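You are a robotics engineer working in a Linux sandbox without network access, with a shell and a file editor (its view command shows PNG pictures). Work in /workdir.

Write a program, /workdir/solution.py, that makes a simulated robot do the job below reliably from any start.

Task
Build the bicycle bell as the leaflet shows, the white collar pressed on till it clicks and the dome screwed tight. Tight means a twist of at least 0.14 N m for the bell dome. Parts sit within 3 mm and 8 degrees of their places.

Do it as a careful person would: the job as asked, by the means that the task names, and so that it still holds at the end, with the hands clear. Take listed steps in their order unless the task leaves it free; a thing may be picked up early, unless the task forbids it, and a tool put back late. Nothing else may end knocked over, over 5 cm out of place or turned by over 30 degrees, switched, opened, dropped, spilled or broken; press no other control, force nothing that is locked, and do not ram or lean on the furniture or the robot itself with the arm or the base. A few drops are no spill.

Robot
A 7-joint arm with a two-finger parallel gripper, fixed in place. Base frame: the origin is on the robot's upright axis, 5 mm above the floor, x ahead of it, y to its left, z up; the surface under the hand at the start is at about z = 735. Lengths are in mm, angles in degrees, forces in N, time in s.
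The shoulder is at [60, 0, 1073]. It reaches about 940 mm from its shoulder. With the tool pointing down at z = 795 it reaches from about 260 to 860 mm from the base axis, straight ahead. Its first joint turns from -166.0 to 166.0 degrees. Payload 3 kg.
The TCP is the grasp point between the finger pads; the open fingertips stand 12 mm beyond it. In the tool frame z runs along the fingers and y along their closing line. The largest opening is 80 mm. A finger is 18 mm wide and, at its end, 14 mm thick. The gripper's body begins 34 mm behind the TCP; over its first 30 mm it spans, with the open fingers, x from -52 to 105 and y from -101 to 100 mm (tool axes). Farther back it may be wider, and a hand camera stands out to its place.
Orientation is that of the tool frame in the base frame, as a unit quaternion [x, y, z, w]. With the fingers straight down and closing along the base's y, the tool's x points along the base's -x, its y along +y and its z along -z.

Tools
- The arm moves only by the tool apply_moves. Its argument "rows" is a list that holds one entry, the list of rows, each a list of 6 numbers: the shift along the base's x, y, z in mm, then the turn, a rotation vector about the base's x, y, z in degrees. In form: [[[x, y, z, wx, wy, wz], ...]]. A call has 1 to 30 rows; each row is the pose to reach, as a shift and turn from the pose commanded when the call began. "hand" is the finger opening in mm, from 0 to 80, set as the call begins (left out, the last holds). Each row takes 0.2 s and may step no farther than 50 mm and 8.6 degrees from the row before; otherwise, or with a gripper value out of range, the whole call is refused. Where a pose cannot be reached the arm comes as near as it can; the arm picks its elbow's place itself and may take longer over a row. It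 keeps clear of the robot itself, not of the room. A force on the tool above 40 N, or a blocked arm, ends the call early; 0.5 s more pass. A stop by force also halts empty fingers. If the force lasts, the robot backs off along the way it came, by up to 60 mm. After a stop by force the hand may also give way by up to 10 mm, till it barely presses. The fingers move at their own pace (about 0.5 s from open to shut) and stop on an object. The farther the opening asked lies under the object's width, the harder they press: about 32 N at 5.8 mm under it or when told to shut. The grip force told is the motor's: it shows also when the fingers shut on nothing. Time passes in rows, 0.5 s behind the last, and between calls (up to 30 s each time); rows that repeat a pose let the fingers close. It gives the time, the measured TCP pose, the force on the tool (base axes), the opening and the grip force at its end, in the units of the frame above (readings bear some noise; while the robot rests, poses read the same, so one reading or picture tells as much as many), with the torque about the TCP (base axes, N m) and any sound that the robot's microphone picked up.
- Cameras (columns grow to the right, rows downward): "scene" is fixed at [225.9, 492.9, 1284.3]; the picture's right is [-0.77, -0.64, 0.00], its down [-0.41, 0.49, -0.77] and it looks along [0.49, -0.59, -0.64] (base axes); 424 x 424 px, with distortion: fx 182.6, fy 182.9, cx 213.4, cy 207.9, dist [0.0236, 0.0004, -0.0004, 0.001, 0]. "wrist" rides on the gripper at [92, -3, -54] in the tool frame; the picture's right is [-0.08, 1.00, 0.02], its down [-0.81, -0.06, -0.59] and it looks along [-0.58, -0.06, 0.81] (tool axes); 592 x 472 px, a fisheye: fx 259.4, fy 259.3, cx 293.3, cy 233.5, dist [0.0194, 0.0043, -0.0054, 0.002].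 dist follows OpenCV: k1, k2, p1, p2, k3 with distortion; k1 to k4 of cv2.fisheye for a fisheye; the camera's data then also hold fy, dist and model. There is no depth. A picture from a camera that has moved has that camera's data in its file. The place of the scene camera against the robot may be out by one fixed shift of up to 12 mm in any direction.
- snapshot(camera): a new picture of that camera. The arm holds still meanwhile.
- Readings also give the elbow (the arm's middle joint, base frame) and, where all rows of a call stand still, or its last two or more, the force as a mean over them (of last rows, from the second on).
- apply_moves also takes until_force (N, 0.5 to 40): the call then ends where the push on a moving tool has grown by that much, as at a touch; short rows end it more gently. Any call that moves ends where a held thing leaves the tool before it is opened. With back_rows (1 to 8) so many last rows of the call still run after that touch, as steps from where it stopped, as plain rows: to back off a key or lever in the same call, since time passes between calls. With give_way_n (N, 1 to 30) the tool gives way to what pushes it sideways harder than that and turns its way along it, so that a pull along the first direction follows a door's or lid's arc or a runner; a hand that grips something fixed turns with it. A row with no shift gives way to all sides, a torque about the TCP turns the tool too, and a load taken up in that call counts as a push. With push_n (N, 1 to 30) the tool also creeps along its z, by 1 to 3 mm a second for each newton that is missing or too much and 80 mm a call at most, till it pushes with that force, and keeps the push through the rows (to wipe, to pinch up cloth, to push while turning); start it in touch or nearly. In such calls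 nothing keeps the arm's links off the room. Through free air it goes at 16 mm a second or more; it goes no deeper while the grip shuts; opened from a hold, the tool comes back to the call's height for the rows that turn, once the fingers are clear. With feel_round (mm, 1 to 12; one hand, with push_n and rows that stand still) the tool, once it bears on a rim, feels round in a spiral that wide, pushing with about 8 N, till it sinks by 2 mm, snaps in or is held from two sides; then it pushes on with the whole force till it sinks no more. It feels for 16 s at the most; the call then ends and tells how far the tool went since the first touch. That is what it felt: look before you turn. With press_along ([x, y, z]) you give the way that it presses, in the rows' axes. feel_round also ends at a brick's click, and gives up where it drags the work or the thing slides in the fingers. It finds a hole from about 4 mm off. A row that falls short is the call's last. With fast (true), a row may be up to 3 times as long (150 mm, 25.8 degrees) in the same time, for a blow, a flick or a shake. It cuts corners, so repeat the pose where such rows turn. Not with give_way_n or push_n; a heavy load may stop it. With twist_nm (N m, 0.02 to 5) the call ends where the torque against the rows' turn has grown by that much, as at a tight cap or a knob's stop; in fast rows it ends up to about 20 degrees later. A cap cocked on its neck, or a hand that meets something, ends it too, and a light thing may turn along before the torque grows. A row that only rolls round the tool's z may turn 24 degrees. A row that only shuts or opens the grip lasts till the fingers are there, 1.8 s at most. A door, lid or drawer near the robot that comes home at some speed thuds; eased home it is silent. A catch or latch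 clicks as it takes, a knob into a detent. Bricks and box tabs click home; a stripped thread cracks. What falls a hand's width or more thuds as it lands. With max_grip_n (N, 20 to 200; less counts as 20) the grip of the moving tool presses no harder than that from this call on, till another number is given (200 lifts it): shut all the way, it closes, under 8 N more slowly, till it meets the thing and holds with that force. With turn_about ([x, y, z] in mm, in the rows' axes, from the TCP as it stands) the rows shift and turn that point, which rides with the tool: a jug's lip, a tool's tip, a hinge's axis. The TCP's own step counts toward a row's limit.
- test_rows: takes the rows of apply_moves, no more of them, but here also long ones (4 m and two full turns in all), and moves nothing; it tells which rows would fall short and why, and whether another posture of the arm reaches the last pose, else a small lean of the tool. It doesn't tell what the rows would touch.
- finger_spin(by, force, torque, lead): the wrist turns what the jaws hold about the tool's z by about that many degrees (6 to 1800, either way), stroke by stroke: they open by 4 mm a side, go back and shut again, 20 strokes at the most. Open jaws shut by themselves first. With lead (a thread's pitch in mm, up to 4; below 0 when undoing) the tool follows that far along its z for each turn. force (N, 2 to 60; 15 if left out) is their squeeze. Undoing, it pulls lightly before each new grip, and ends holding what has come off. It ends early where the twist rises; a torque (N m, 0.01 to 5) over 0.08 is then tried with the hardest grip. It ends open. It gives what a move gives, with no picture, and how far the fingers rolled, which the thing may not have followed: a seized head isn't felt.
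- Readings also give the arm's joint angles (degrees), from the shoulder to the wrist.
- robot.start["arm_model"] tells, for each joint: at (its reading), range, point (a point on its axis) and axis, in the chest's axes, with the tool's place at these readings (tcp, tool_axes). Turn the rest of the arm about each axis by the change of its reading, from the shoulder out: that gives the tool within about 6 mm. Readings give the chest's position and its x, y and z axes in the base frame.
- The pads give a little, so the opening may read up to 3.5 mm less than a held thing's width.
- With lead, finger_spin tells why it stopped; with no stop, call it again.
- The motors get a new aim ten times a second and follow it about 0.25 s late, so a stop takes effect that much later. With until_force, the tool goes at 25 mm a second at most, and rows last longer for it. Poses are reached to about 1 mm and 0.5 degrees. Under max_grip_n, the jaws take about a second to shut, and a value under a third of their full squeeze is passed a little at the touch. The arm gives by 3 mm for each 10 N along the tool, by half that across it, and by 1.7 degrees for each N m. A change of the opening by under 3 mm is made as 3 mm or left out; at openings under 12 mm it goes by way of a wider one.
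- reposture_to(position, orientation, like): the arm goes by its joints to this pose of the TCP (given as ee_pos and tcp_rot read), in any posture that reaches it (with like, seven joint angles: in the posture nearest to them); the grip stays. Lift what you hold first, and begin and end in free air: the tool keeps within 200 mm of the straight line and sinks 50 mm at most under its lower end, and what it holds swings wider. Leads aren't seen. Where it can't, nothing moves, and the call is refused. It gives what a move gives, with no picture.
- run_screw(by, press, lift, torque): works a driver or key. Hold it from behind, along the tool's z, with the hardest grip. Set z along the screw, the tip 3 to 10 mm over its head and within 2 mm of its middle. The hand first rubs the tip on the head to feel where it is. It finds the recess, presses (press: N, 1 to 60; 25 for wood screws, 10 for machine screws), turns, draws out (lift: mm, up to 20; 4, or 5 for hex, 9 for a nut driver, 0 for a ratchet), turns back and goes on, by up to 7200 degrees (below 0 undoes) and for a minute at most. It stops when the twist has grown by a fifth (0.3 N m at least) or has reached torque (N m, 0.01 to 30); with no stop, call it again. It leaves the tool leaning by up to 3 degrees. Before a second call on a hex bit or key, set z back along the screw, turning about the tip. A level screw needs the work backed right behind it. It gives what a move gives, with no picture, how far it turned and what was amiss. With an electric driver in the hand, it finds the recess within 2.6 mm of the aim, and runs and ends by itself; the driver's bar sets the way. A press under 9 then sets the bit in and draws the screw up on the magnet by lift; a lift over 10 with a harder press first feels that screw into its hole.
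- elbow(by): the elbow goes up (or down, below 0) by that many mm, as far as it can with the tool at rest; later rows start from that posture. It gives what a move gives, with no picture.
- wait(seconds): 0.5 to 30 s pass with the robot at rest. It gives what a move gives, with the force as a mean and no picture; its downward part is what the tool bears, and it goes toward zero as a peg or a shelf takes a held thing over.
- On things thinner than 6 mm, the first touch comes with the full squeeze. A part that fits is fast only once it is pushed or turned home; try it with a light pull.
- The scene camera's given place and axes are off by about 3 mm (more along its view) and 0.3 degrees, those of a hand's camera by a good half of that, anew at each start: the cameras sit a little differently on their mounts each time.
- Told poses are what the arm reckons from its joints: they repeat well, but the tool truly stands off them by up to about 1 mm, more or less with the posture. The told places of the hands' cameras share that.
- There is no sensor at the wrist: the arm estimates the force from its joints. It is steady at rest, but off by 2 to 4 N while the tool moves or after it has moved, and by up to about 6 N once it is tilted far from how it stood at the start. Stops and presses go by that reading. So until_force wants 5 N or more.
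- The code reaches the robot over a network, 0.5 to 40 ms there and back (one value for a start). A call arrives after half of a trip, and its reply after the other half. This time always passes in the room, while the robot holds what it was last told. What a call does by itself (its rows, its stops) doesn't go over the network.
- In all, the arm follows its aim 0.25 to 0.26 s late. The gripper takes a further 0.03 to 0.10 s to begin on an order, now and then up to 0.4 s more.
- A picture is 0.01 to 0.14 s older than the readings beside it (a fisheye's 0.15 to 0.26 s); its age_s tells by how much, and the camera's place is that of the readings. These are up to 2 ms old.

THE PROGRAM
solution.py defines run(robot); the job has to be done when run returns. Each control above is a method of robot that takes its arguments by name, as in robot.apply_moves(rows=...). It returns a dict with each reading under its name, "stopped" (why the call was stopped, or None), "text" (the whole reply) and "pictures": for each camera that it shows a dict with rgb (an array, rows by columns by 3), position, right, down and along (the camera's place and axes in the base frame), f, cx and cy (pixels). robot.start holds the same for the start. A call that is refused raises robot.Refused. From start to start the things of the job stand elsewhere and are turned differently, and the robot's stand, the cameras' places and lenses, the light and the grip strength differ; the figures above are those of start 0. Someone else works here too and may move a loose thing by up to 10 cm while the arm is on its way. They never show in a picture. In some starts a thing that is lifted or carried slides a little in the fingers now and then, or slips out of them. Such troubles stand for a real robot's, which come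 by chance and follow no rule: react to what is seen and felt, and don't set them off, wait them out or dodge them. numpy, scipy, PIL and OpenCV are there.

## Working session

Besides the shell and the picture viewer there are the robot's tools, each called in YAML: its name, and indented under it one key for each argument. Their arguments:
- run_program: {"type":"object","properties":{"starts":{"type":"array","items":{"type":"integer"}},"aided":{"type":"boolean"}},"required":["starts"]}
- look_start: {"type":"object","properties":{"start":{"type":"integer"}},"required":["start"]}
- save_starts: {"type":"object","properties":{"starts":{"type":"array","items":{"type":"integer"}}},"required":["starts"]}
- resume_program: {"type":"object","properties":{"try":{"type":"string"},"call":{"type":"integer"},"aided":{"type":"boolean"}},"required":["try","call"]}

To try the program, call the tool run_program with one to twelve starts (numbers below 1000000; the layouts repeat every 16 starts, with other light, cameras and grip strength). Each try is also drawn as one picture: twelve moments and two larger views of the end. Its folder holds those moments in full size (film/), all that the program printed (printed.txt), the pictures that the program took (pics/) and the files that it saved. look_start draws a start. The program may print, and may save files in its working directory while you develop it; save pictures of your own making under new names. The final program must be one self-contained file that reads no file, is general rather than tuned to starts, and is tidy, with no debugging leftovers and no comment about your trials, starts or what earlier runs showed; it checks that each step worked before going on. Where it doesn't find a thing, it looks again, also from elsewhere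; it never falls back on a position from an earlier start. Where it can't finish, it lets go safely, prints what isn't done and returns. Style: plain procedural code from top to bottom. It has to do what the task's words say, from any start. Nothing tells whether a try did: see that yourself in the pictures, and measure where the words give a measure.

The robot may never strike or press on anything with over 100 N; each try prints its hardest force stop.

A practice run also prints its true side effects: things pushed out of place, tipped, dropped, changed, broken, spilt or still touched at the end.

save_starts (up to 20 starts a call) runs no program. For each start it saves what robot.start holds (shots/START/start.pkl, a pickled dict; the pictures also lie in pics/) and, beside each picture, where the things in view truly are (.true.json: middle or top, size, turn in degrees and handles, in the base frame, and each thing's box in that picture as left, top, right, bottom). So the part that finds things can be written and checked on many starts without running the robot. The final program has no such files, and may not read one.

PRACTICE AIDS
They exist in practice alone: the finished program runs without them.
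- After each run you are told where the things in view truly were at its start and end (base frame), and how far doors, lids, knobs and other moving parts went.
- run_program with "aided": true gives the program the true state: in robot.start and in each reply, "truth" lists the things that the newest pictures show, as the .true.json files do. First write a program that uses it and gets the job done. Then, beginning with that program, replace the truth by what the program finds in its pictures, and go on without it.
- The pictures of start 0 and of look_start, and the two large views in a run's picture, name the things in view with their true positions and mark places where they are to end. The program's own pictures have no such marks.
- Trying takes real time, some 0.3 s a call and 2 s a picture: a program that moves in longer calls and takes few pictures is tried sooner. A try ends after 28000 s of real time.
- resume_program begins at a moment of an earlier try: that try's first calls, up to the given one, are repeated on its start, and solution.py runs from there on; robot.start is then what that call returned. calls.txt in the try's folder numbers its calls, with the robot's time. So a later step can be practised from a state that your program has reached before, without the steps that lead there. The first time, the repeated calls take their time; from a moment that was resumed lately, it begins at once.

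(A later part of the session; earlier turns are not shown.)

```bash
cd /workdir && wc -l src/* dev.py && cat src/10_head.py src/20_models.py src/25_parts.py
```

```text
   82 src/10_head.py
  123 src/20_models.py
   43 src/25_parts.py
  213 src/30_vision.py
  108 src/40_motion.py
  161 src/45_plan.py
  135 src/50_survey.py
  142 src/55_locate.py
  244 src/60_steps.py
   78 dev.py
 1329 total
"""Builds the bicycle bell: lever, gear, striker arm, two rings, collar, dome.

Things are found by fitting the edges of simple solid models to wrist pictures.
Poses are 4 x 4 matrices in the base frame; lengths are in mm, angles in degrees.
"""
import functools
import itertools
from types import SimpleNamespace

import cv2
import numpy as np
from scipy.optimize import least_squares
from scipy.spatial import ConvexHull
from scipy.spatial.transform import Rotation

UP = np.array([0.0, 0.0, 1.0])


class Mishap(Exception):
    """A step went wrong, and can be tried again."""


class GiveUp(Exception):
    """The job can't be carried on."""


# ---------------------------------------------------------------- poses

def shift(x=0.0, y=0.0, z=0.0):
    pose = np.eye(4)
    pose[:3, 3] = x, y, z
    return pose


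def turn(x=0.0, y=0.0, z=0.0):
    pose = np.eye(4)
    pose[:3, :3] = cv2.Rodrigues(np.radians([float(x), float(y), float(z)]))[0]
    return pose


def nudged(pose, by=(0, 0, 0), about=(0, 0, 0)):
    """The pose shifted along, and turned on the spot about, the base axes."""
    result = turn(*about) @ pose
    result[:3, 3] = pose[:3, 3] + by
    return result


def apply(pose, points):
    return np.asarray(points, float) @ pose[:3, :3].T + pose[:3, 3]


def inverse(pose):
    return np.linalg.inv(pose)


def bearing(vector):
    return np.degrees(np.arctan2(vector[1], vector[0]))


def wrap(angle, period=360.0):
    return (angle + period / 2) % period - period / 2


def tilt_of(pose):
    return np.degrees(np.arccos(np.clip(pose[2, 2], -1, 1)))


def difference(start, goal):
    """The shift and the rotation vector, in base axes, that lead from one pose to the other."""
    spin = Rotation.from_matrix(goal[:3, :3] @ start[:3, :3].T).as_rotvec(degrees=True)
    return np.r_[goal[:3, 3] - start[:3, 3], spin]


def hand_pose(point, heading, lean=0.0):
    """Fingers down at the point, the camera looking toward heading; lean swings the fingers that way."""
    return shift(*point) @ turn(z=heading) @ turn(y=180 - lean)


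def heading_of(tool):
    return bearing(tool[:, 1]) - 90


# ---------------------------------------------------------------- solid models

def polar(radius, angles):
    angles = np.radians(angles)
    return radius * np.stack([np.cos(angles), np.sin(angles)], -1)


def prism(outline, low, high):
    return np.array([(x, y, z) for x, y in outline for z in (low, high)], float)


def box(xs, ys, zs):
    return np.array(list(itertools.product(xs, ys, zs)), float)


def lathe(profile, at=(0, 0), sides=24):
    """A round body about an upright axis, from (radius, height) pairs."""
    angles = np.arange(sides) * 360 / sides
    return np.array([(x, y, z) for radius, z in profile
                     for x, y in polar(radius / np.cos(np.pi / sides), angles) + at])


def solid(pieces, circles=(), colour=None, spacing=1.0):
    """Samples the edges of a union of convex pieces.

    circles are the mouths of holes: (radius, height, +1 on top or -1 beneath).
    colour holds the ranges of lightness, redness and yellowness, as logarithms against the board's blue.
    """
    hulls = [ConvexHull(piece) for piece in pieces]
    planes = [np.unique(hull.equations.round(5), axis=0) for hull in hulls]
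    samples, flesh = [], []
    for index, hull in enumerate(hulls):
        rows = []
        for face, others in enumerate(hull.neighbors):
            for corner, other in enumerate(others):
                one, two = hull.equations[[face, other], :3]
                if other > face and one @ two < 0.9999:
                    a, b = hull.points[np.delete(hull.simplices[face], corner)]
                    length = np.linalg.norm(b - a)
                    count = max(1, round(length / spacing))
                    rows += [(a + (b - a) * (i + 0.5) / count, (b - a) / length, one, two) for i in range(count)]
        rows = np.array(rows)
        flesh.append(0.7 * rows[:, 0] + 0.3 * hull.points.mean(0))
        for other, side in itertools.product(planes[:index] + planes[index + 1:], (0.2, -0.2)):
            beside = rows[:, 0] + side * (rows[:, 2] - rows[:, 3])
            rows = rows[(beside @ other[:, :3].T + other[:, 3]).max(1) > 0]
        samples.append(rows)
    for radius, height, side in circles:
        samples.append(np.array([((radius * c, radius * s, height), (-s, c, 0), side * UP, np.zeros(3))
                                 for c, s in polar(1, np.arange(0, 360, 20))]))
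    flesh = np.vstack(flesh)
    return {"edges": np.vstack(samples), "planes": planes, "corners": np.vstack(pieces), "colour": colour,
            "flesh": flesh[::1 + len(flesh) // 50]}


def inside(model, points):
    return np.any([(points @ planes[:, :3].T + planes[:, 3]).max(1) < 0 for planes in model["planes"]], axis=0)


# The stand and the board have their origin on the board's top face, x along the bar, y toward the leaflet.
TABLE = 735.0           # roughly, in the base frame
BOARD_THICKNESS = 12.0
PLATE_TOP = 19.5
FLOOR = 62.4            # the dish's floor above the board
RIM = FLOOR + 4.0
PIN_TOP = FLOOR + 6.6
POST_TOP = FLOOR + 24.2
LEVER_PIN = (-13.0, -6.0)
GEAR_PIN = (0.0, 14.0)
ARM_PIN = 16.0
PITCH = 0.8
DOME_HOME = FLOOR + 4.8 # the rim of the tight dome

STAND = solid(
    [box((-59, 59), (-42, 42), (0, PLATE_TOP)),
     apply(shift(z=44) @ turn(y=90), lathe([(10.8, -58), (10.8, 58)])),
     box((-53, -43), (-14, 14), (PLATE_TOP, 44)), box((43, 53), (-14, 14), (PLATE_TOP, 44)),
     lathe([(27.5, FLOOR - 2), (27.5, FLOOR)], sides=48),
     lathe([(2.5, FLOOR), (2.5, POST_TOP - 1.5), (1.3, POST_TOP)], sides=16)]
    + [lathe([(1.8, FLOOR), (1.8, PIN_TOP - 1.5), (0.8, PIN_TOP)], pin, 12) for pin in (LEVER_PIN, GEAR_PIN)]
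    + [prism([*polar(26.0, [a, a + 8]), *polar(27.55, [a, a + 8])], FLOOR, RIM) for a in range(238, 566, 8)],
    spacing=2.5)
BOARD = solid([box((-230, 230), (-120, 120), (-0.1, 0))], spacing=6.0)
PEGS = np.array([(-168, 50, 9.1), (-105, 50, 9.1), (100, 50, 10.1), (107.5, -55, 10.1), (163.3, -55, 10.1)])
BLOCK = np.array([-157.8, -55.3, 8.3])
HANDLE = [(-45, 0), (-45, 21), (-42, 29), (-34, 32), (34, 32), (42, 29), (45, 21), (45, 0)]
ROD = lathe([(1.2, -3), (3.2, -1), (3.2, 1), (1.2, 3)], sides=8)
KIT = solid([box((-230, 230), (-120, 120), (-BOARD_THICKNESS, 0)), box((-20, 20), (-17, 17), (-8.3, 0)) + BLOCK]
            + [lathe([(4.8, 0), (4.8, z)], (x, y), 12) for x, y, z in PEGS]
            + [np.vstack([ROD + (x, *a), ROD + (x, *b)]) for x in (-222.3, 222.3) for a, b in zip(HANDLE, HANDLE[1:])],
            spacing=4.0)
ROOM = solid([box((-500, 500), (-500, 400), (-80, -BOARD_THICKNESS)),
              np.array([(x, *yz) for x in (-260, 260) for yz in ((132, -12), (400, -12), (266, 260))])], spacing=20.0)

# A part has its origin at the lower end of its bore.
LEVER = solid([lathe([(4.5, 0), (4.5, 6)]), box((-29, 0), (-3.5, 3.5), (0, 2.4)),
               box((-31, -28.5), (-7, 7), (0, 12)), prism([(0, -2), (0, 2), *polar(19.5, [-6, 6, 18, 30])], 0, 2.4)],
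              [(2.3, 6, 1), (2.3, 0, -1)], [(-2, -0.4), (0.15, 0.5), (0.2, 0.75)])
GEAR = solid([lathe([(9.7, 3), (9.7, 6.2)], sides=48), lathe([(3.7, 0), (3.7, 3)])],
             [(2.1, 6.2, 1), (2.1, 0, -1)], [(-1.8, 1.2), (0.25, 0.85), (0.85, 4)])
GEAR["edges"] = GEAR["edges"][abs(np.hypot(*GEAR["edges"][:, 0, :2].T) - 3.7) > 1]  # the pinion hardly shows
ARM = solid([box((-21.5, 21.5), (-4.9, 4.9), (7.5, 10)), lathe([(6, 7.5), (6, 10)]), lathe([(4.7, 0), (4.7, 7.5)])]
            + [lathe([(1.6, 10), (1.6, 14.8), (0.7, 16)], (x, 0), 10) for x in (-ARM_PIN, ARM_PIN)],
            [(2.7, 10, 1), (2.7, 0, -1)], [(-1.8, 0.8), (0.6, 4), (0.2, 3)])
RING = solid([lathe([(6.5, 0), (6.5, 4)], sides=40)],
             [(2.3, 4, 1), (2.3, 0, -1)], [(-0.6, 1.5), (0.15, 0.45), (0.18, 0.6)])
COLLAR = solid([lathe([(6, 0), (6, 7)], sides=40)],
               [(2.6, 7, 1), (2.6, 0, -1)], [(-0.1, 1.5), (0.15, 0.42), (0.18, 0.5)])
DOME = solid([lathe([(29, 0), (29, 7.5), (28.3, 10), (26.8, 13.3), (24.8, 16), (21.5, 18.8), (16, 21), (8, 22.2)],
                    sides=72)], [], [(-1.5, 0.8), (-2, 0.05), (0.15, 1.2)], spacing=3.0)

# A finger's pad, in tool axes, with its face at y = 0. Its end is rounded.
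TIP = 12.0
CORNER = 5.2
PAD_OUTLINE = [(side * x, z) for side in (-1, 1)
               for x, z in [(8.9, -5.6), *(polar(CORNER, [0, 30, 60, 90]) + (8.9 - CORNER, TIP - CORNER))]]
PAD = solid([np.array([(x, y, z) for x, z in PAD_OUTLINE for y in (0, 8.7)])])
HAND_BODY = [np.vstack([box((-21, 21), (-101, 101), [-34]), box((-32, 32), (-103, 103), [-105])]),
             box((-52, 0), (-16, 16), (-80, -42)), box((-55, 70), (-101, 101), (-200, -105)),
             np.array([(x, y, z) for x, z in ((96, -45), (108, -65), (85, -85), (25, -100), (25, -85), (72, -56))
                       for y in (-20, 20)])]


@functools.lru_cache
def hand_model(width, spread, margin):
    """The hand as it opens from width by spread, grown by the margin everywhere but at the fingertips."""
    out, room = spread / 2 + margin, 2 * margin
    pad = np.array([(x + margin * np.sign(x), y, z) for x, z in PAD_OUTLINE for y in (0, 14 + out)])
    shank = np.vstack([box((-9 - margin, 9 + margin), (8, 16 + out), [-5]),
                       box((-10.5 - margin, 10.5 + margin), (12, 27 + out), (-22, -34))])
    fingers = [(piece + (0, width / 2, 0)) * (1, side, 1) for piece in (pad, shank) for side in (-1, 1)]
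    body = [(piece[:, None] + box(*[(-room, room)] * 3)).reshape(-1, 3) for piece in HAND_BODY]
    return solid(fingers + body if margin else fingers, spacing=10.0)


def list_parts():
    """The parts in the leaflet's order.

    seat: its place on the stand. entry: how far above the seat its bore meets the pin.
    period: the turn after which it looks the same (0 if round). heading: the hand's best heading over the stand.
    holder: the kit's peg for it, where it is looked for first. rests: the ways it can lie on a flat face.
    grips, the best first: (x and z of the gripped point, closing axis, width, the fingertips' depth under the point).
    """
    def part(name, model, seat, pin_top, period, heading, holder, rests, grips):
        return SimpleNamespace(name=name, model=model, seat=seat, entry=pin_top - seat[2, 3], period=period,
                               heading=heading, holder=holder, rests=[turn(), *rests], grips=grips,
                               pose=None, taken=False, done=False)

    return [
        part("lever", LEVER, shift(*LEVER_PIN, FLOOR) @ turn(z=61), PIN_TOP, 360, 61, None,
             [turn(y=169), turn(x=90) @ turn(z=-5), turn(x=-90) @ turn(z=-3)],
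             [(-4, 4.2, 1, 9, 2.2), (-5.7, 2, 0, 50.5, 4), (-29.7, 6, 1, 14, 4), (0, 3, 2, 6, 4)]),
        part("gear", GEAR, shift(*GEAR_PIN, FLOOR), PIN_TOP, 0, 90, PEGS[1],
             [turn(x=180), turn(x=90)], [(0, 4.6, 1, 19.5, 2.8), (0, 3.1, 2, 6.2, 2)]),
        part("striker arm", ARM, shift(z=FLOOR), POST_TOP, 180, 90, PEGS[0],
             [turn(x=76), turn(x=132)],
             [(0, 9, 0, 43, 4.5), (0, 9, 1, 12, 3), (16, 9, 1, 9.8, 3), (-16, 9, 1, 9.8, 3), (0, 5, 2, 10, 4)]),
        *[part(f"{side} ring", RING, shift(x, 0, FLOOR + 10), FLOOR + 16, 0, 180, peg,
               [turn(x=90)], [(0, 2, 1, 13, 4), (0, 2, 2, 4, 3)])
          for side, x, peg in (("left", -ARM_PIN, PEGS[4]), ("right", ARM_PIN, PEGS[3]))],
        part("collar", COLLAR, shift(z=FLOOR + 10), POST_TOP, 0, 180, PEGS[2],
             [turn(x=90)], [(0, 3.5, 1, 12, 2.9), (0, 3.5, 2, 7, 3), (0, 5.5, 1, 12, 1)]),
        part("dome", DOME, shift(z=FLOOR + 8), FLOOR + 12, 0, 105, None,
             [turn(x=180)], [(0, 5, 1, 58, 3.8)])]
```

```bash
cd /workdir && cat src/60_steps.py
```

```text
# ---------------------------------------------------------------- handling a part

def fingers(job):
    return hand_model(round(job.reading["grip_width"]), 0, 0), job.tool


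def take_hold(job, part, grip, opening):
    """Shuts the fingers on the part and keeps its pose in the hand."""
    x, z, _, width, _ = grip
    reading = set_fingers(job, 0)
    if not max(width - 4, 1) < reading < width + 2.5:
        set_fingers(job, opening)
        raise Mishap(f"the fingers shut to {reading} mm")
    job.hold, job.width, part.taken = inverse(job.tool) @ part.pose, width, True
    job.hold[1, 3] -= apply(job.hold, (x, 0, z))[1]


def let_go(job, part, spread):
    part.pose, job.hold = job.tool @ job.hold, None
    set_fingers(job, job.width + spread)


def go_over(job, part, tool, opening):
    """Brings the fingers over the part and makes sure that it is still there."""
    above = apply(part.pose, part.model["corners"])[:, 2].max() + TIP + 12 - tool[2, 3]
    travel(job, nudged(tool, above * UP), hand=opening)
    view, screens = look(job), [fingers(job), *obstacles(job)[:2]]
    if len(seen_edges(view, part.model, part.pose, screens)) > 0.6 * len(seen_edges(view, part.model, part.pose)):
        score, pose = search([view], part.model, [part.pose], grid(4, 0.5), screens)
        if score < 0.2 or np.linalg.norm(difference(pose, part.pose)) > 2.5:
            raise Mishap("it isn't where it was a moment ago")


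def drag(job, part):
    """Slides the part under the fingertips to where it can be taken."""
    tool, by = plan_drag(job, part)
    go_over(job, part, tool, 0)
    align(job, nudged(tool, 4 * UP), slack=1.2)
    lower(job, tool[2, 3] - 1)
    rows = np.outer(np.r_[np.zeros(4), np.linspace(0, 1, 20)], [*by, 0, 0, 0])
    note(job, job.robot.apply_moves(rows=[rows.tolist()], push_n=5, press_along=[0, 0, -1]))
    part.pose = nudged(part.pose, by)


def pick(job, part):
    locate(job, part)
    plan = plan_pick(job, part)
    if plan is None:
        drag(job, part)
        raise Mishap("it had to be slid into the open")
    tool, grip, opening, aside = plan
    go_over(job, part, tool, opening)
    align(job, nudged(tool, (3 if opening == grip[3] + SPREAD else 9) * UP), slack=1.2)
    if lower(job, tool[2, 3]) > 2:
        raise Mishap("the fingers met something on the way down")
    take_hold(job, part, grip, opening)
    part.pose = None
    lift(job, 3 if aside.any() else 10, hold=1)
    if aside.any():
        step(job, [*aside, 0, 0, 0, 0], hold=1)


def check_hold(job, part, view):
    """Measures whether the part has slid or tipped in the fingers."""
    screens = [fingers(job)]
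    pivot = job.tool @ shift(z=TIP - 2)
    tips = range(-24, 25, 2) if part.model is LEVER else [0]
    poses = [pivot @ turn(y=tip) @ inverse(pivot) @ job.tool @ job.hold for tip in tips]
    before = search([view], part.model, [job.tool @ job.hold], grid(0, 1, np.arange(-0.8, 0.9, 0.2)), screens)[0]
    score, pose = search([view], part.model, poses, grid(0, 1, np.arange(-8, 2, 0.2)), screens)
    if score > before + 0.06:
        job.hold = inverse(job.tool) @ pose


def place(job, part):
    """Carries the held part to its pin, feeds it on and lets go."""
    travel(job, aloft(job, plan_place(job, part)[0]))
    view = look(job)
    if not track_stand(job, view, [fingers(job), (part.model, job.tool @ job.hold)]):
        raise Mishap("the stand isn't where it was")
    check_hold(job, part, view)
    tool, short = plan_place(job, part)
    for offset in [(0, 0), *polar(1.1, [0, 180, 90, 270]), *polar(2.0, range(0, 360, 45))]:
        aim = nudged(tool, apply(turn(z=heading_of(tool)), (*offset, part.entry + 2.5)))
        align(job, aim, slack=1.2)
        if lower(job, tool[2, 3] + short) + short < part.entry - 2:
            return let_go(job, part, 5)
        lift(job, 3, hold=1)
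    raise Mishap("it didn't go onto its pin")


def set_down(job, part):
    tool = plan_set_down(job, part)
    travel(job, nudged(tool, 8 * UP))
    lift(job, 0, hold=2)
    lower(job, tool[2, 3])
    let_go(job, part, SPREAD)
    step(job, [*(-15 * job.tool[:3, 2]), 0, 0, 0], hold=2)


def seat_error(job, part):
    """Looks at the stand: the part's height over its seat and its turn from it, both endless if it isn't there."""
    view = view_of_stand(job, [(part.model, part.seat)])
    screens = [(STAND, job.stand)] + [(p.model, p.pose) for p in job.parts if p.done and p is not part]
    seat = job.stand @ part.seat
    poses = [seat @ turn(z=yaw) for yaw in (range(-90, 90, 3) if part.period else [0])]
    rough = search([view], part.model, poses, grid(0.4, 0.4, np.arange(-4, part.entry + 1, 0.5)), screens)[1]
    score, pose = refine([view], part.model, rough, (0.1, 0.1, 2, 0, 0, 3 * bool(part.period)), screens, (2, 1.5))
    if score < 0.25:
        return np.inf, np.inf
    part.pose = pose
    return difference(seat, pose)[[2, 5]]


def square(job, part, twist):
    """Turns the lever or the arm on its pin by shutting the fingers on one end, where that end belongs."""
    x, z = (-29.7, 6) if part.model is LEVER else (-18, 8.3)
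    tool = job.stand @ part.seat @ hand_pose((x, 0, z + TIP), 0)
    opening = 22 + 60 * np.tan(np.radians(abs(twist)))
    travel(job, nudged(tool, 12 * UP), hand=opening)
    align(job, nudged(tool, 3 * UP), slack=1.2)
    lower(job, tool[2, 3])
    set_fingers(job, 0)
    set_fingers(job, 22)


def is_seated(job, part):
    height, twist = seat_error(job, part)
    if height < 2.2 and 3 < abs(twist) < 35:
        square(job, part, twist)
        height, twist = seat_error(job, part)
    return height < (12 if part.model is COLLAR else 2.2) and abs(twist) < 5.5


# ---------------------------------------------------------------- the steps of the job

def fit(job, part):
    """Puts the part on its pin, from wherever it now is, and sees that it sits there."""
    if job.hold is not None:
        set_down(job, part)
    if not (part.taken and is_seated(job, part)):
        pick(job, part)
        place(job, part)
        if not is_seated(job, part):
            raise Mishap("it doesn't sit in its place")
    part.done = True


def straighten(job, part):
    if not is_seated(job, part):
        raise Mishap("it isn't straight")


def press(job, collar):
    """Pushes on the collar's top, one finger each side of the post, till it clicks."""
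    view_of_stand(job)
    tool = job.stand @ hand_pose((0, 0, POST_TOP + TIP + 2), 180)
    travel(job, nudged(tool, 4 * UP), hand=7.5)
    align(job, tool, slack=1.2)
    free = job.reading["force"][2]
    for _ in range(40):
        if job.clicked or lift(job, -1.0, hold=1)["force"][2] - free > 31:
            break
    lift(job, 25)
    if not job.clicked and seat_error(job, collar)[0] > 0.9:
        raise Mishap("it didn't click")


def turn_dome(job):
    """Turns the held dome clockwise by one stroke, or till the twist stands well above that of free running."""
    end, rise = job.turned + STROKE, 0.0
    while job.turned < end:
        angle = min(4 if rise > 0.1 else 20 if job.turned < THREAD - 180 else 8, end - job.turned)
        job.twists.append(step(job, [0, 0, 0, 0, 0, -angle], pace=10)["wrist_torque"][2])
        job.turned += angle
        free = np.median(job.twists[-45:])
        rise = job.twists[-1] - free
        if np.mean(job.twists[-2:]) - free > 0.26 or rise > 0.36:
            return


def tighten(job, dome):
    """Screws the dome down; the twist on it is what the wrist is relieved of as the fingers open."""
    if job.hold is not None:
        let_go(job, dome, SPREAD)
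    view_of_stand(job)
    for stroke in range(26):
        dome.pose = job.stand @ dome.seat @ shift(z=-PITCH * min(job.turned, THREAD) / 360)
        tool = dome.pose @ hand_pose((0, 0, TIP + 2), dome.heading)
        if stroke:
            step(job, difference(job.tool, tool) * [0, 0, 0, 0, 0, 1], pace=11)
        else:
            travel(job, tool, hand=58 + SPREAD)
        align(job, tool)
        take_hold(job, dome, dome.grips[0], 58 + SPREAD)
        lift(job, -1.2)
        turn_dome(job)
        twist = lift(job, 1.0)["wrist_torque"][2]
        let_go(job, dome, SPREAD)
        twist -= job.reading["wrist_torque"][2]
        if twist > TIGHT:
            print(f"dome: tight at {twist:.2f} N m")
            return
    raise GiveUp("the dome doesn't get tight")


def persist(job, action, part):
    for _ in range(12 if action is fit else 3):
        try:
            return action(job, part)
        except Mishap as mishap:
            print(f"{part.name}: {mishap}")
    raise GiveUp(f"every try to {action.__name__} the {part.name} went wrong")


def clear_away(job, part):
    """Lets go of whatever is held, where it can't fall, and takes the hand away from the work."""
    if job.hold is not None and part.done:
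        let_go(job, part, SPREAD)
    elif job.hold is not None:
        set_down(job, part)
    if job.clutter is not None:
        travel(job, over_board(job))


def run(robot):
    job = SimpleNamespace(robot=robot, parts=list_parts(), mount=np.eye(4), board=None, stand=None, clutter=None,
                          blue=None, hold=None, width=0, clicked=False, turned=0, twists=[])
    note(job, robot.start)
    lever, gear, arm, left_ring, right_ring, collar, dome = job.parts
    steps = [(fit, lever), (fit, gear), (fit, arm), (fit, left_ring), (straighten, arm), (fit, right_ring),
             (fit, collar), (press, collar), (straighten, arm), (straighten, lever), (fit, dome), (tighten, dome)]
    try:
        survey(job)
        while steps:
            persist(job, *steps[0])
            steps.pop(0)
        print("The bell is built.")
    except (GiveUp, Mishap, robot.Refused) as trouble:
        print(f"Stopped: {trouble}. Not done:", ", ".join(f"{action.__name__} {part.name}" for action, part in steps))
    try:
        clear_away(job, steps[0][1] if steps else dome)
    except (GiveUp, Mishap, robot.Refused) as trouble:
        print(f"The hand couldn't be taken away: {trouble}")
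```

```bash
cd /workdir && cat src/30_vision.py src/40_motion.py
```

```text
# ---------------------------------------------------------------- pictures

def edge_map(tone, faint):
    """For each pixel, the edge's doubled direction as a vector that is 1 long where the edge is plain."""
    gx, gy = (cv2.Sobel(tone, cv2.CV_32F, dx, 1 - dx) / 8 for dx in (1, 0))
    xx, xy, yy = (gx * gx).sum(2), (gx * gy).sum(2), (gy * gy).sum(2)
    return np.dstack([xx - yy, 2 * xy]) / (xx + yy + faint ** 2)[..., None]


def make_view(picture):
    """A wrist picture with its told camera pose, and a sharp and a soft map of its edges."""
    told = np.eye(4)
    told[:3] = np.transpose([picture[key] for key in ("right", "down", "along", "position")])
    rgb = np.asarray(picture["rgb"], np.float32)
    tone = cv2.GaussianBlur(16 * np.sqrt(rgb + 8), (0, 0), 0.7)
    return {"told": told, "pose": told, "rgb": rgb, "tone": tone,
            "sharp": edge_map(tone, 5), "soft": edge_map(cv2.GaussianBlur(tone, (0, 0), 1.8), 3.5),
            "focal": np.array([picture["f"], picture["fy"]]), "centre": np.array([picture["cx"], picture["cy"]]),
            "dist": np.r_[np.asarray(picture["dist"])[::-1], 1.0]}


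def project(view, points):
    local = (points - view["pose"][:3, 3]) @ view["pose"][:3, :3]
    radius = np.hypot(local[..., 0], local[..., 1]) + 1e-9
    angle = np.arctan2(radius, local[..., 2])
    scale = angle * np.polyval(view["dist"], angle * angle) / radius
    return local[..., :2] * scale[..., None] * view["focal"] + view["centre"]


def framed(view, pixels):
    within = ((pixels > 3) & (pixels < np.array(view["rgb"].shape[1::-1]) - 4)).all(-1)
    return within & (np.linalg.norm(pixels - view["centre"], axis=-1) < 285)


def sample(image, pixels, how=cv2.INTER_LINEAR):
    return cv2.remap(image, pixels.astype(np.float32), None, how)


def hidden(points, eye, model, pose):
    """Which of the points the model hides from the eye."""
    points, eye = apply(inverse(pose), points), apply(inverse(pose), eye)
    result = np.zeros(len(points), bool)
    for planes in model["planes"]:
        height = points @ planes[:, :3].T + planes[:, 3] + 0.1
        slope = (eye - points) @ planes[:, :3].T + 1e-12
        cut = -height / slope
        result |= np.where(slope < 0, cut, 0).max(1, initial=0) < np.where(slope > 0, cut, 1).min(1, initial=1)
    return result


def seen_edges(view, model, pose, screens=()):
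    """The model's edge samples that show in the view, past the (model, pose) screens."""
    eye = view["pose"][:3, 3]
    edges = model["edges"]
    facing = np.einsum("nkc,nc->nk", edges[:, 2:], apply(inverse(pose), eye) - edges[:, 0]) > 0
    sharp = (edges[:, 2] * edges[:, 3]).sum(1) < 0.65
    edges = edges[(facing[:, 0] != facing[:, 1]) | (facing.all(1) & sharp)]
    for screen in [(model, pose), *screens]:
        edges = edges[~hidden(apply(pose, edges[:, 0]), eye, *screen)]
    return edges[framed(view, project(view, apply(pose, edges[:, 0])))]


def trace(view, edges, pose):
    """Where edge samples lie in the picture, and their normals there."""
    pixels = project(view, apply(pose, edges[:, 0]))
    along = project(view, apply(pose, edges[:, 0] + 0.1 * edges[:, 1])) - pixels
    along /= np.linalg.norm(along, axis=1, keepdims=True) + 1e-9
    return pixels, along[:, ::-1] * [1, -1]


def tint(view, pixels):
    red, green, blue = np.moveaxis(np.log((sample(view["rgb"], pixels) + 8) / (view["blue"] + 8)), -1, 0)
    return np.stack([(red + green + blue) / 3, red - green, (red + green) / 2 - blue], -1)


def likeness(view, points, model):
    """How much the picture has the model's colour at the points, from 0 to 1."""
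    pixels = project(view, points)
    colour, (low, high) = tint(view, pixels), np.transpose(model["colour"])
    margin = np.minimum(colour - low, high - colour) / (0.3, 0.12, 0.15)
    return np.clip(1 + margin, 0, 1).prod(-1) * framed(view, pixels)


def match(view, model, pose, shifts=np.zeros((1, 3)), screens=(), detail=150):
    """For each shift of the pose, how well the model's edges and colour fit: 1 at best, 0 by chance."""
    edges = seen_edges(view, model, pose, screens)
    flesh = apply(pose, model["flesh"])
    for screen in screens:
        flesh = flesh[~hidden(flesh, view["pose"][:3, 3], *screen)]
    if len(edges) < 12 or not len(flesh):
        return np.zeros(len(shifts))
    edges, flesh = edges[::1 + len(edges) // detail], flesh[::1 + 3 * len(flesh) // detail]
    nx, ny = trace(view, edges, pose)[1].T
    scores = []
    for some in np.array_split(shifts[:, None], 1 + len(shifts) // 2000):
        grain = sample(view["soft" if model is GEAR else "sharp"], project(view, apply(pose, edges[:, 0]) + some))
        scores.append((grain[..., 0] * (nx * nx - ny * ny) + grain[..., 1] * 2 * nx * ny).mean(1))
        if model["colour"]:
            scores[-1] *= np.minimum(1.6 * likeness(view, flesh + some, model).mean(1), 1)
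    return np.concatenate(scores)


def grid(reach, step, heights=(0,)):
    steps = np.arange(-round(reach / step), round(reach / step) + 1) * step
    return box(steps, steps, heights)


def search(views, model, poses, shifts, screens=(), detail=150):
    """The best of the poses at the best of the shifts, as (score, pose)."""
    scores = np.array([sum(match(view, model, pose, shifts, screens, detail) for view in views) for pose in poses])
    which, where = np.unravel_index(scores.argmax(), scores.shape)
    return scores.max() / len(views), nudged(poses[which], shifts[where])


def snap_edges(view, model, pose, reach, screens=()):
    """Pairs the model's edge samples with the picture's edges within reach pixels."""
    edges = seen_edges(view, model, pose, screens)
    if not len(edges):
        return edges[:, 0], np.zeros((0, 2)), np.zeros((0, 2))
    pixels, normals = trace(view, edges, pose)
    steps = np.arange(-reach - 1, reach + 1.01, 0.25)
    profile = sample(view["tone"], pixels[:, None] + steps[:, None] * normals[:, None], cv2.INTER_CUBIC)
    slope = np.linalg.norm(profile[:, 6:] - profile[:, :-6], axis=2)
    before, here, after, steps = slope[:, :-2], slope[:, 1:-1], slope[:, 2:], steps[4:-4]
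    merit = (here >= before) * (here > after) * here / (here + 12) * np.exp(-(steps / reach) ** 2)
    offsets = steps + 0.125 * (before - after) / np.minimum(before - 2 * here + after, -1e-6)
    best = np.arange(len(edges)), merit.argmax(1)
    found = pixels + np.clip(offsets[best], -reach, reach)[:, None] * normals
    return edges[:, 0], found, normals * merit[best][:, None]


def misfit(view, pose, pairs):
    points, found, normals = pairs
    return ((project(view, apply(pose, points)) - found) * normals).sum(1)


def refine(views, model, pose, freedom, screens=(), reaches=(3, 2, 1.5)):
    """Fits the pose to the pictures; freedom is how far it may be off in x, y, z and about them."""
    freedom, change = np.array(freedom, float), np.zeros(6)

    def posed(change):
        return nudged(pose, *np.split(change * freedom, 2))

    for reach in reaches:
        pairs = [snap_edges(view, model, posed(change), reach, screens) for view in views]
        change = least_squares(
            lambda c: np.concatenate([0.5 * c] + [misfit(v, posed(c), p) for v, p in zip(views, pairs)]),
            change, loss="soft_l1", f_scale=0.3, max_nfev=12).x
    score = np.mean([match(view, model, posed(change), screens=screens) for view in views])
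    return score, posed(change)


def rate_poses(view, model, turns, places):
    """A quick and tolerant score for each of many poses, from the outline and the colour."""
    edges = model["edges"][::1 + len(model["edges"]) // 150]
    eyes = np.einsum("nc,ncd->nd", view["pose"][:3, 3] - places, turns)
    facing = np.einsum("mkc,nmc->knm", edges[:, 2:], eyes[:, None] - edges[:, 0]) > 0
    outline = facing[0] != facing[1]
    points, further, flesh = (some @ turns.transpose(0, 2, 1) + places[:, None]
                              for some in (edges[:, 0], edges[:, 0] + edges[:, 1], model["flesh"]))
    pixels = project(view, points)
    ny, nx = np.moveaxis((project(view, further) - pixels) * [-1, 1], -1, 0)
    grain = sample(view["soft"], pixels)
    fit = (grain[..., 0] * (nx * nx - ny * ny) + grain[..., 1] * 2 * nx * ny) / (nx * nx + ny * ny + 1e-9)
    return (0.3 + (fit * outline).sum(1) / (outline.sum(1) + 1)) * likeness(view, flesh, model).mean(1)


def search_freely(views, model, point, screens):
    """The best pose near the point, however it is turned, as (score, pose); found by climbing from random poses."""
    random = np.random.default_rng(0)
    centre, size = model["flesh"].mean(0), np.ptp(model["corners"][:, 0])
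    turns, middles = Rotation.random(5000, random_state=0).as_matrix(), random.normal(point, 2 + size / 8, (5000, 3))
    family = 1
    for keep, width in zip(np.geomspace(200, 16, 30).astype(int), np.geomspace(1.2, 0.08, 30)):
        scores = sum(rate_poses(view, model, turns, middles - turns @ centre) for view in views).reshape(-1, family)
        best = np.argsort(-scores.max(1))[:keep]
        best, family = best * family + scores.argmax(1)[best], 20
        changes = width * random.normal(0, [0.6, 0.2, 0.2, 3, 3, 3], (keep, family, 6))
        changes = (changes * np.linspace(0, 1.2, family)[:, None]).reshape(-1, 6)
        turns = turns[best.repeat(family)] @ Rotation.from_rotvec(changes[:, :3]).as_matrix()
        middles = middles[best.repeat(family)] + changes[:, 3:]
    fits = []
    for rotation, place in zip(turns[::family], middles[::family]):
        pose = shift(*place - rotation @ centre)
        pose[:3, :3] = rotation
        fits.append(refine(views, model, pose, (2, 2, 2, 10, 10, 10), screens))
    return max(fits, key=lambda fit: fit[0])


def blueness(rgb):
    return np.clip(((rgb[..., 2] - rgb[..., 0]) / (rgb[..., 2] + rgb[..., 0] + 20) - 0.03) / 0.08, 0, 1)


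def find_board(view, height):
    """The blue board's pose in a wide view, as (score, pose)."""
    cell = 6.0
    steps = np.arange(-110, 111) * cell
    ground = box(steps, steps, [0]).reshape(len(steps), -1, 3) + [*view["pose"][:2, 3], height]
    blue = blueness(sample(view["rgb"], project(view, ground)))
    best = (-1, None)
    for yaw in range(0, 180, 3):
        x, y = np.abs(apply(turn(z=-yaw), grid(300, cell))[:, :2].T.reshape(2, 101, 101))
        inner, outer = (x < 230) & (y < 120), (x < 260) & (y < 150)
        scores = cv2.filter2D(blue, -1, inner / inner.sum() - (outer & ~inner) / (outer & ~inner).sum(),
                              borderType=cv2.BORDER_CONSTANT)
        if scores.max() > best[0]:
            middle = ground.reshape(-1, 3)[scores.argmax()]
            facing = bearing(middle) - 90
            best = scores.max(), shift(*middle) @ turn(z=facing + wrap(yaw - facing, 180))
    score, pose = refine([view], BOARD, best[1], (30, 30, 30, 0, 0, 5), reaches=(10, 7, 4, 2))
    return min(score, best[0]), pose


# ---------------------------------------------------------------- moving

SHOULDER = np.array([60.0, 0.0, 1073.0])
EYE = (88, 0, -52)                      # the wrist camera, roughly, in tool axes
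SPREAD = 9                              # how much wider than a part the fingers open
APPROACH = np.outer((-0.3, 12, 25, 45, 70), UP)
LEANS = (0, 7, -7, 14, -14, 22, -22, 29, -30, -38, -45)
# For close looks: how far the fingers stand past the point, how high over it, and their lean.
STEEP_LOOKS = ((35, 50, 0), (0, 50, 0), (35, 75, 0), (0, 75, 0), (30, 75, 12), (25, 90, 24), (0, 100, 0),
               (-35, 50, 0), (0, 130, 0), (0, 130, 24))
SLANT_LOOKS = ((-15, 30, 0), (-10, 50, 12), (-5, 75, 24), (-40, 55, 0), (-70, 90, 0))


def note(job, reading):
    """Keeps the reading; raises Mishap if a held part is gone or the move was stopped."""
    job.reading = reading
    job.tool = shift(*reading["ee_pos"])
    job.tool[:3, :3] = Rotation.from_quat(reading["tcp_rot"]).as_matrix()
    job.clicked |= any(sound in (reading.get("heard") or "") for sound in ("snap", "click"))
    stopped = reading["stopped"] or ""
    if job.hold is not None and ("left the tool" in stopped or reading["grip_width"] < 0.85 * job.width - 3):
        job.hold = None
        raise Mishap("it left the fingers")
    if stopped:
        raise Mishap(stopped)
    return reading


def step(job, change, hold=0, pace=5.3, **options):
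    """Shifts and turns the tool with a gentle start and end; hold rows of rest follow."""
    change = np.asarray(change, float)
    length, angle = np.linalg.norm(change[:3]), np.linalg.norm(change[3:])
    count = int(np.ceil(max(1, length / 30, angle / pace, np.sqrt(length / 3))))
    if count + hold > 30:
        step(job, change / 2, **options)
        return step(job, change / 2, hold, **options)
    shares = np.r_[(1 - np.cos(np.linspace(0, np.pi, count + 1)[1:])) / 2, np.ones(hold)]
    return note(job, job.robot.apply_moves(rows=[np.outer(shares, change).tolist()], **options))


def lift(job, height, hold=0):
    return step(job, [0, 0, height, 0, 0, 0], hold)


def set_fingers(job, opening):
    return step(job, np.zeros(6), hold=2 if opening else 6, hand=opening, max_grip_n=30)["grip_width"]


def wrist_turn(tool):
    """The heading against the arm's plane, counted within the last joint's travel."""
    return wrap(heading_of(tool) - bearing(tool[:, 3]) - 45) + 45


def move(job, goal, hold=0, **options):
    swing = wrist_turn(goal) - wrist_turn(job.tool)
    if abs(swing) > 130:
        step(job, [0, 0, 0, 0, 0, swing - np.sign(swing) * 110], **options)
    return step(job, difference(job.tool, goal), hold, **options)


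def aloft(job, tool):
    """The pose raised to where the hand and what it holds pass over everything on the board."""
    lowest = apply(tool, hand_model(60, 0, 1)["corners"])[:, 2].min()
    return nudged(tool, max(job.board[2, 3] + POST_TOP + 18 - lowest, 0) * UP)


def travel(job, goal, **options):
    """Goes up, across and down to the goal; the options apply to the way across."""
    if aloft(job, job.tool)[2, 3] > job.tool[2, 3] + 2:
        move(job, aloft(job, job.tool))
    move(job, aloft(job, goal), **options)
    if aloft(job, goal)[2, 3] > goal[2, 3] + 2:
        move(job, goal)


def align(job, goal, slack=0.7):
    """Moves, then works off what the joints' stickiness left over; slack is allowed in height."""
    move(job, goal, hold=4)
    for attempt in range(8):
        rest = difference(job.tool, goal)
        if np.hypot(*rest[:2]) < 0.3 + 0.04 * attempt and abs(rest[2]) < slack:
            break
        step(job, 0.8 * rest, hold=3)


def lower(job, level):
    """Sinks to the level in small steps, or till something holds the tool up; returns the height left."""
    aim, free = job.tool[2, 3], job.reading["force"][2]
    while job.tool[2, 3] > level + 0.5:
        sink = min(1.1, job.tool[2, 3] - level)
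        push = lift(job, -sink, hold=1)["force"][2] - free
        aim -= sink
        lag = job.tool[2, 3] - aim
        if lag > 3.2 or lag > 1.8 and push > 5:
            left = job.tool[2, 3] - level
            lift(job, lag - 0.5, hold=1)
            return left
    return 0.0


def look(job):
    """A wrist view, taken once the arm has come to rest."""
    note(job, job.robot.wait(seconds=1.0))
    view = make_view(job.robot.snapshot(camera="wrist")["pictures"]["wrist"])
    view.update(pose=view["told"] @ job.mount, blue=job.blue)
    return view
```

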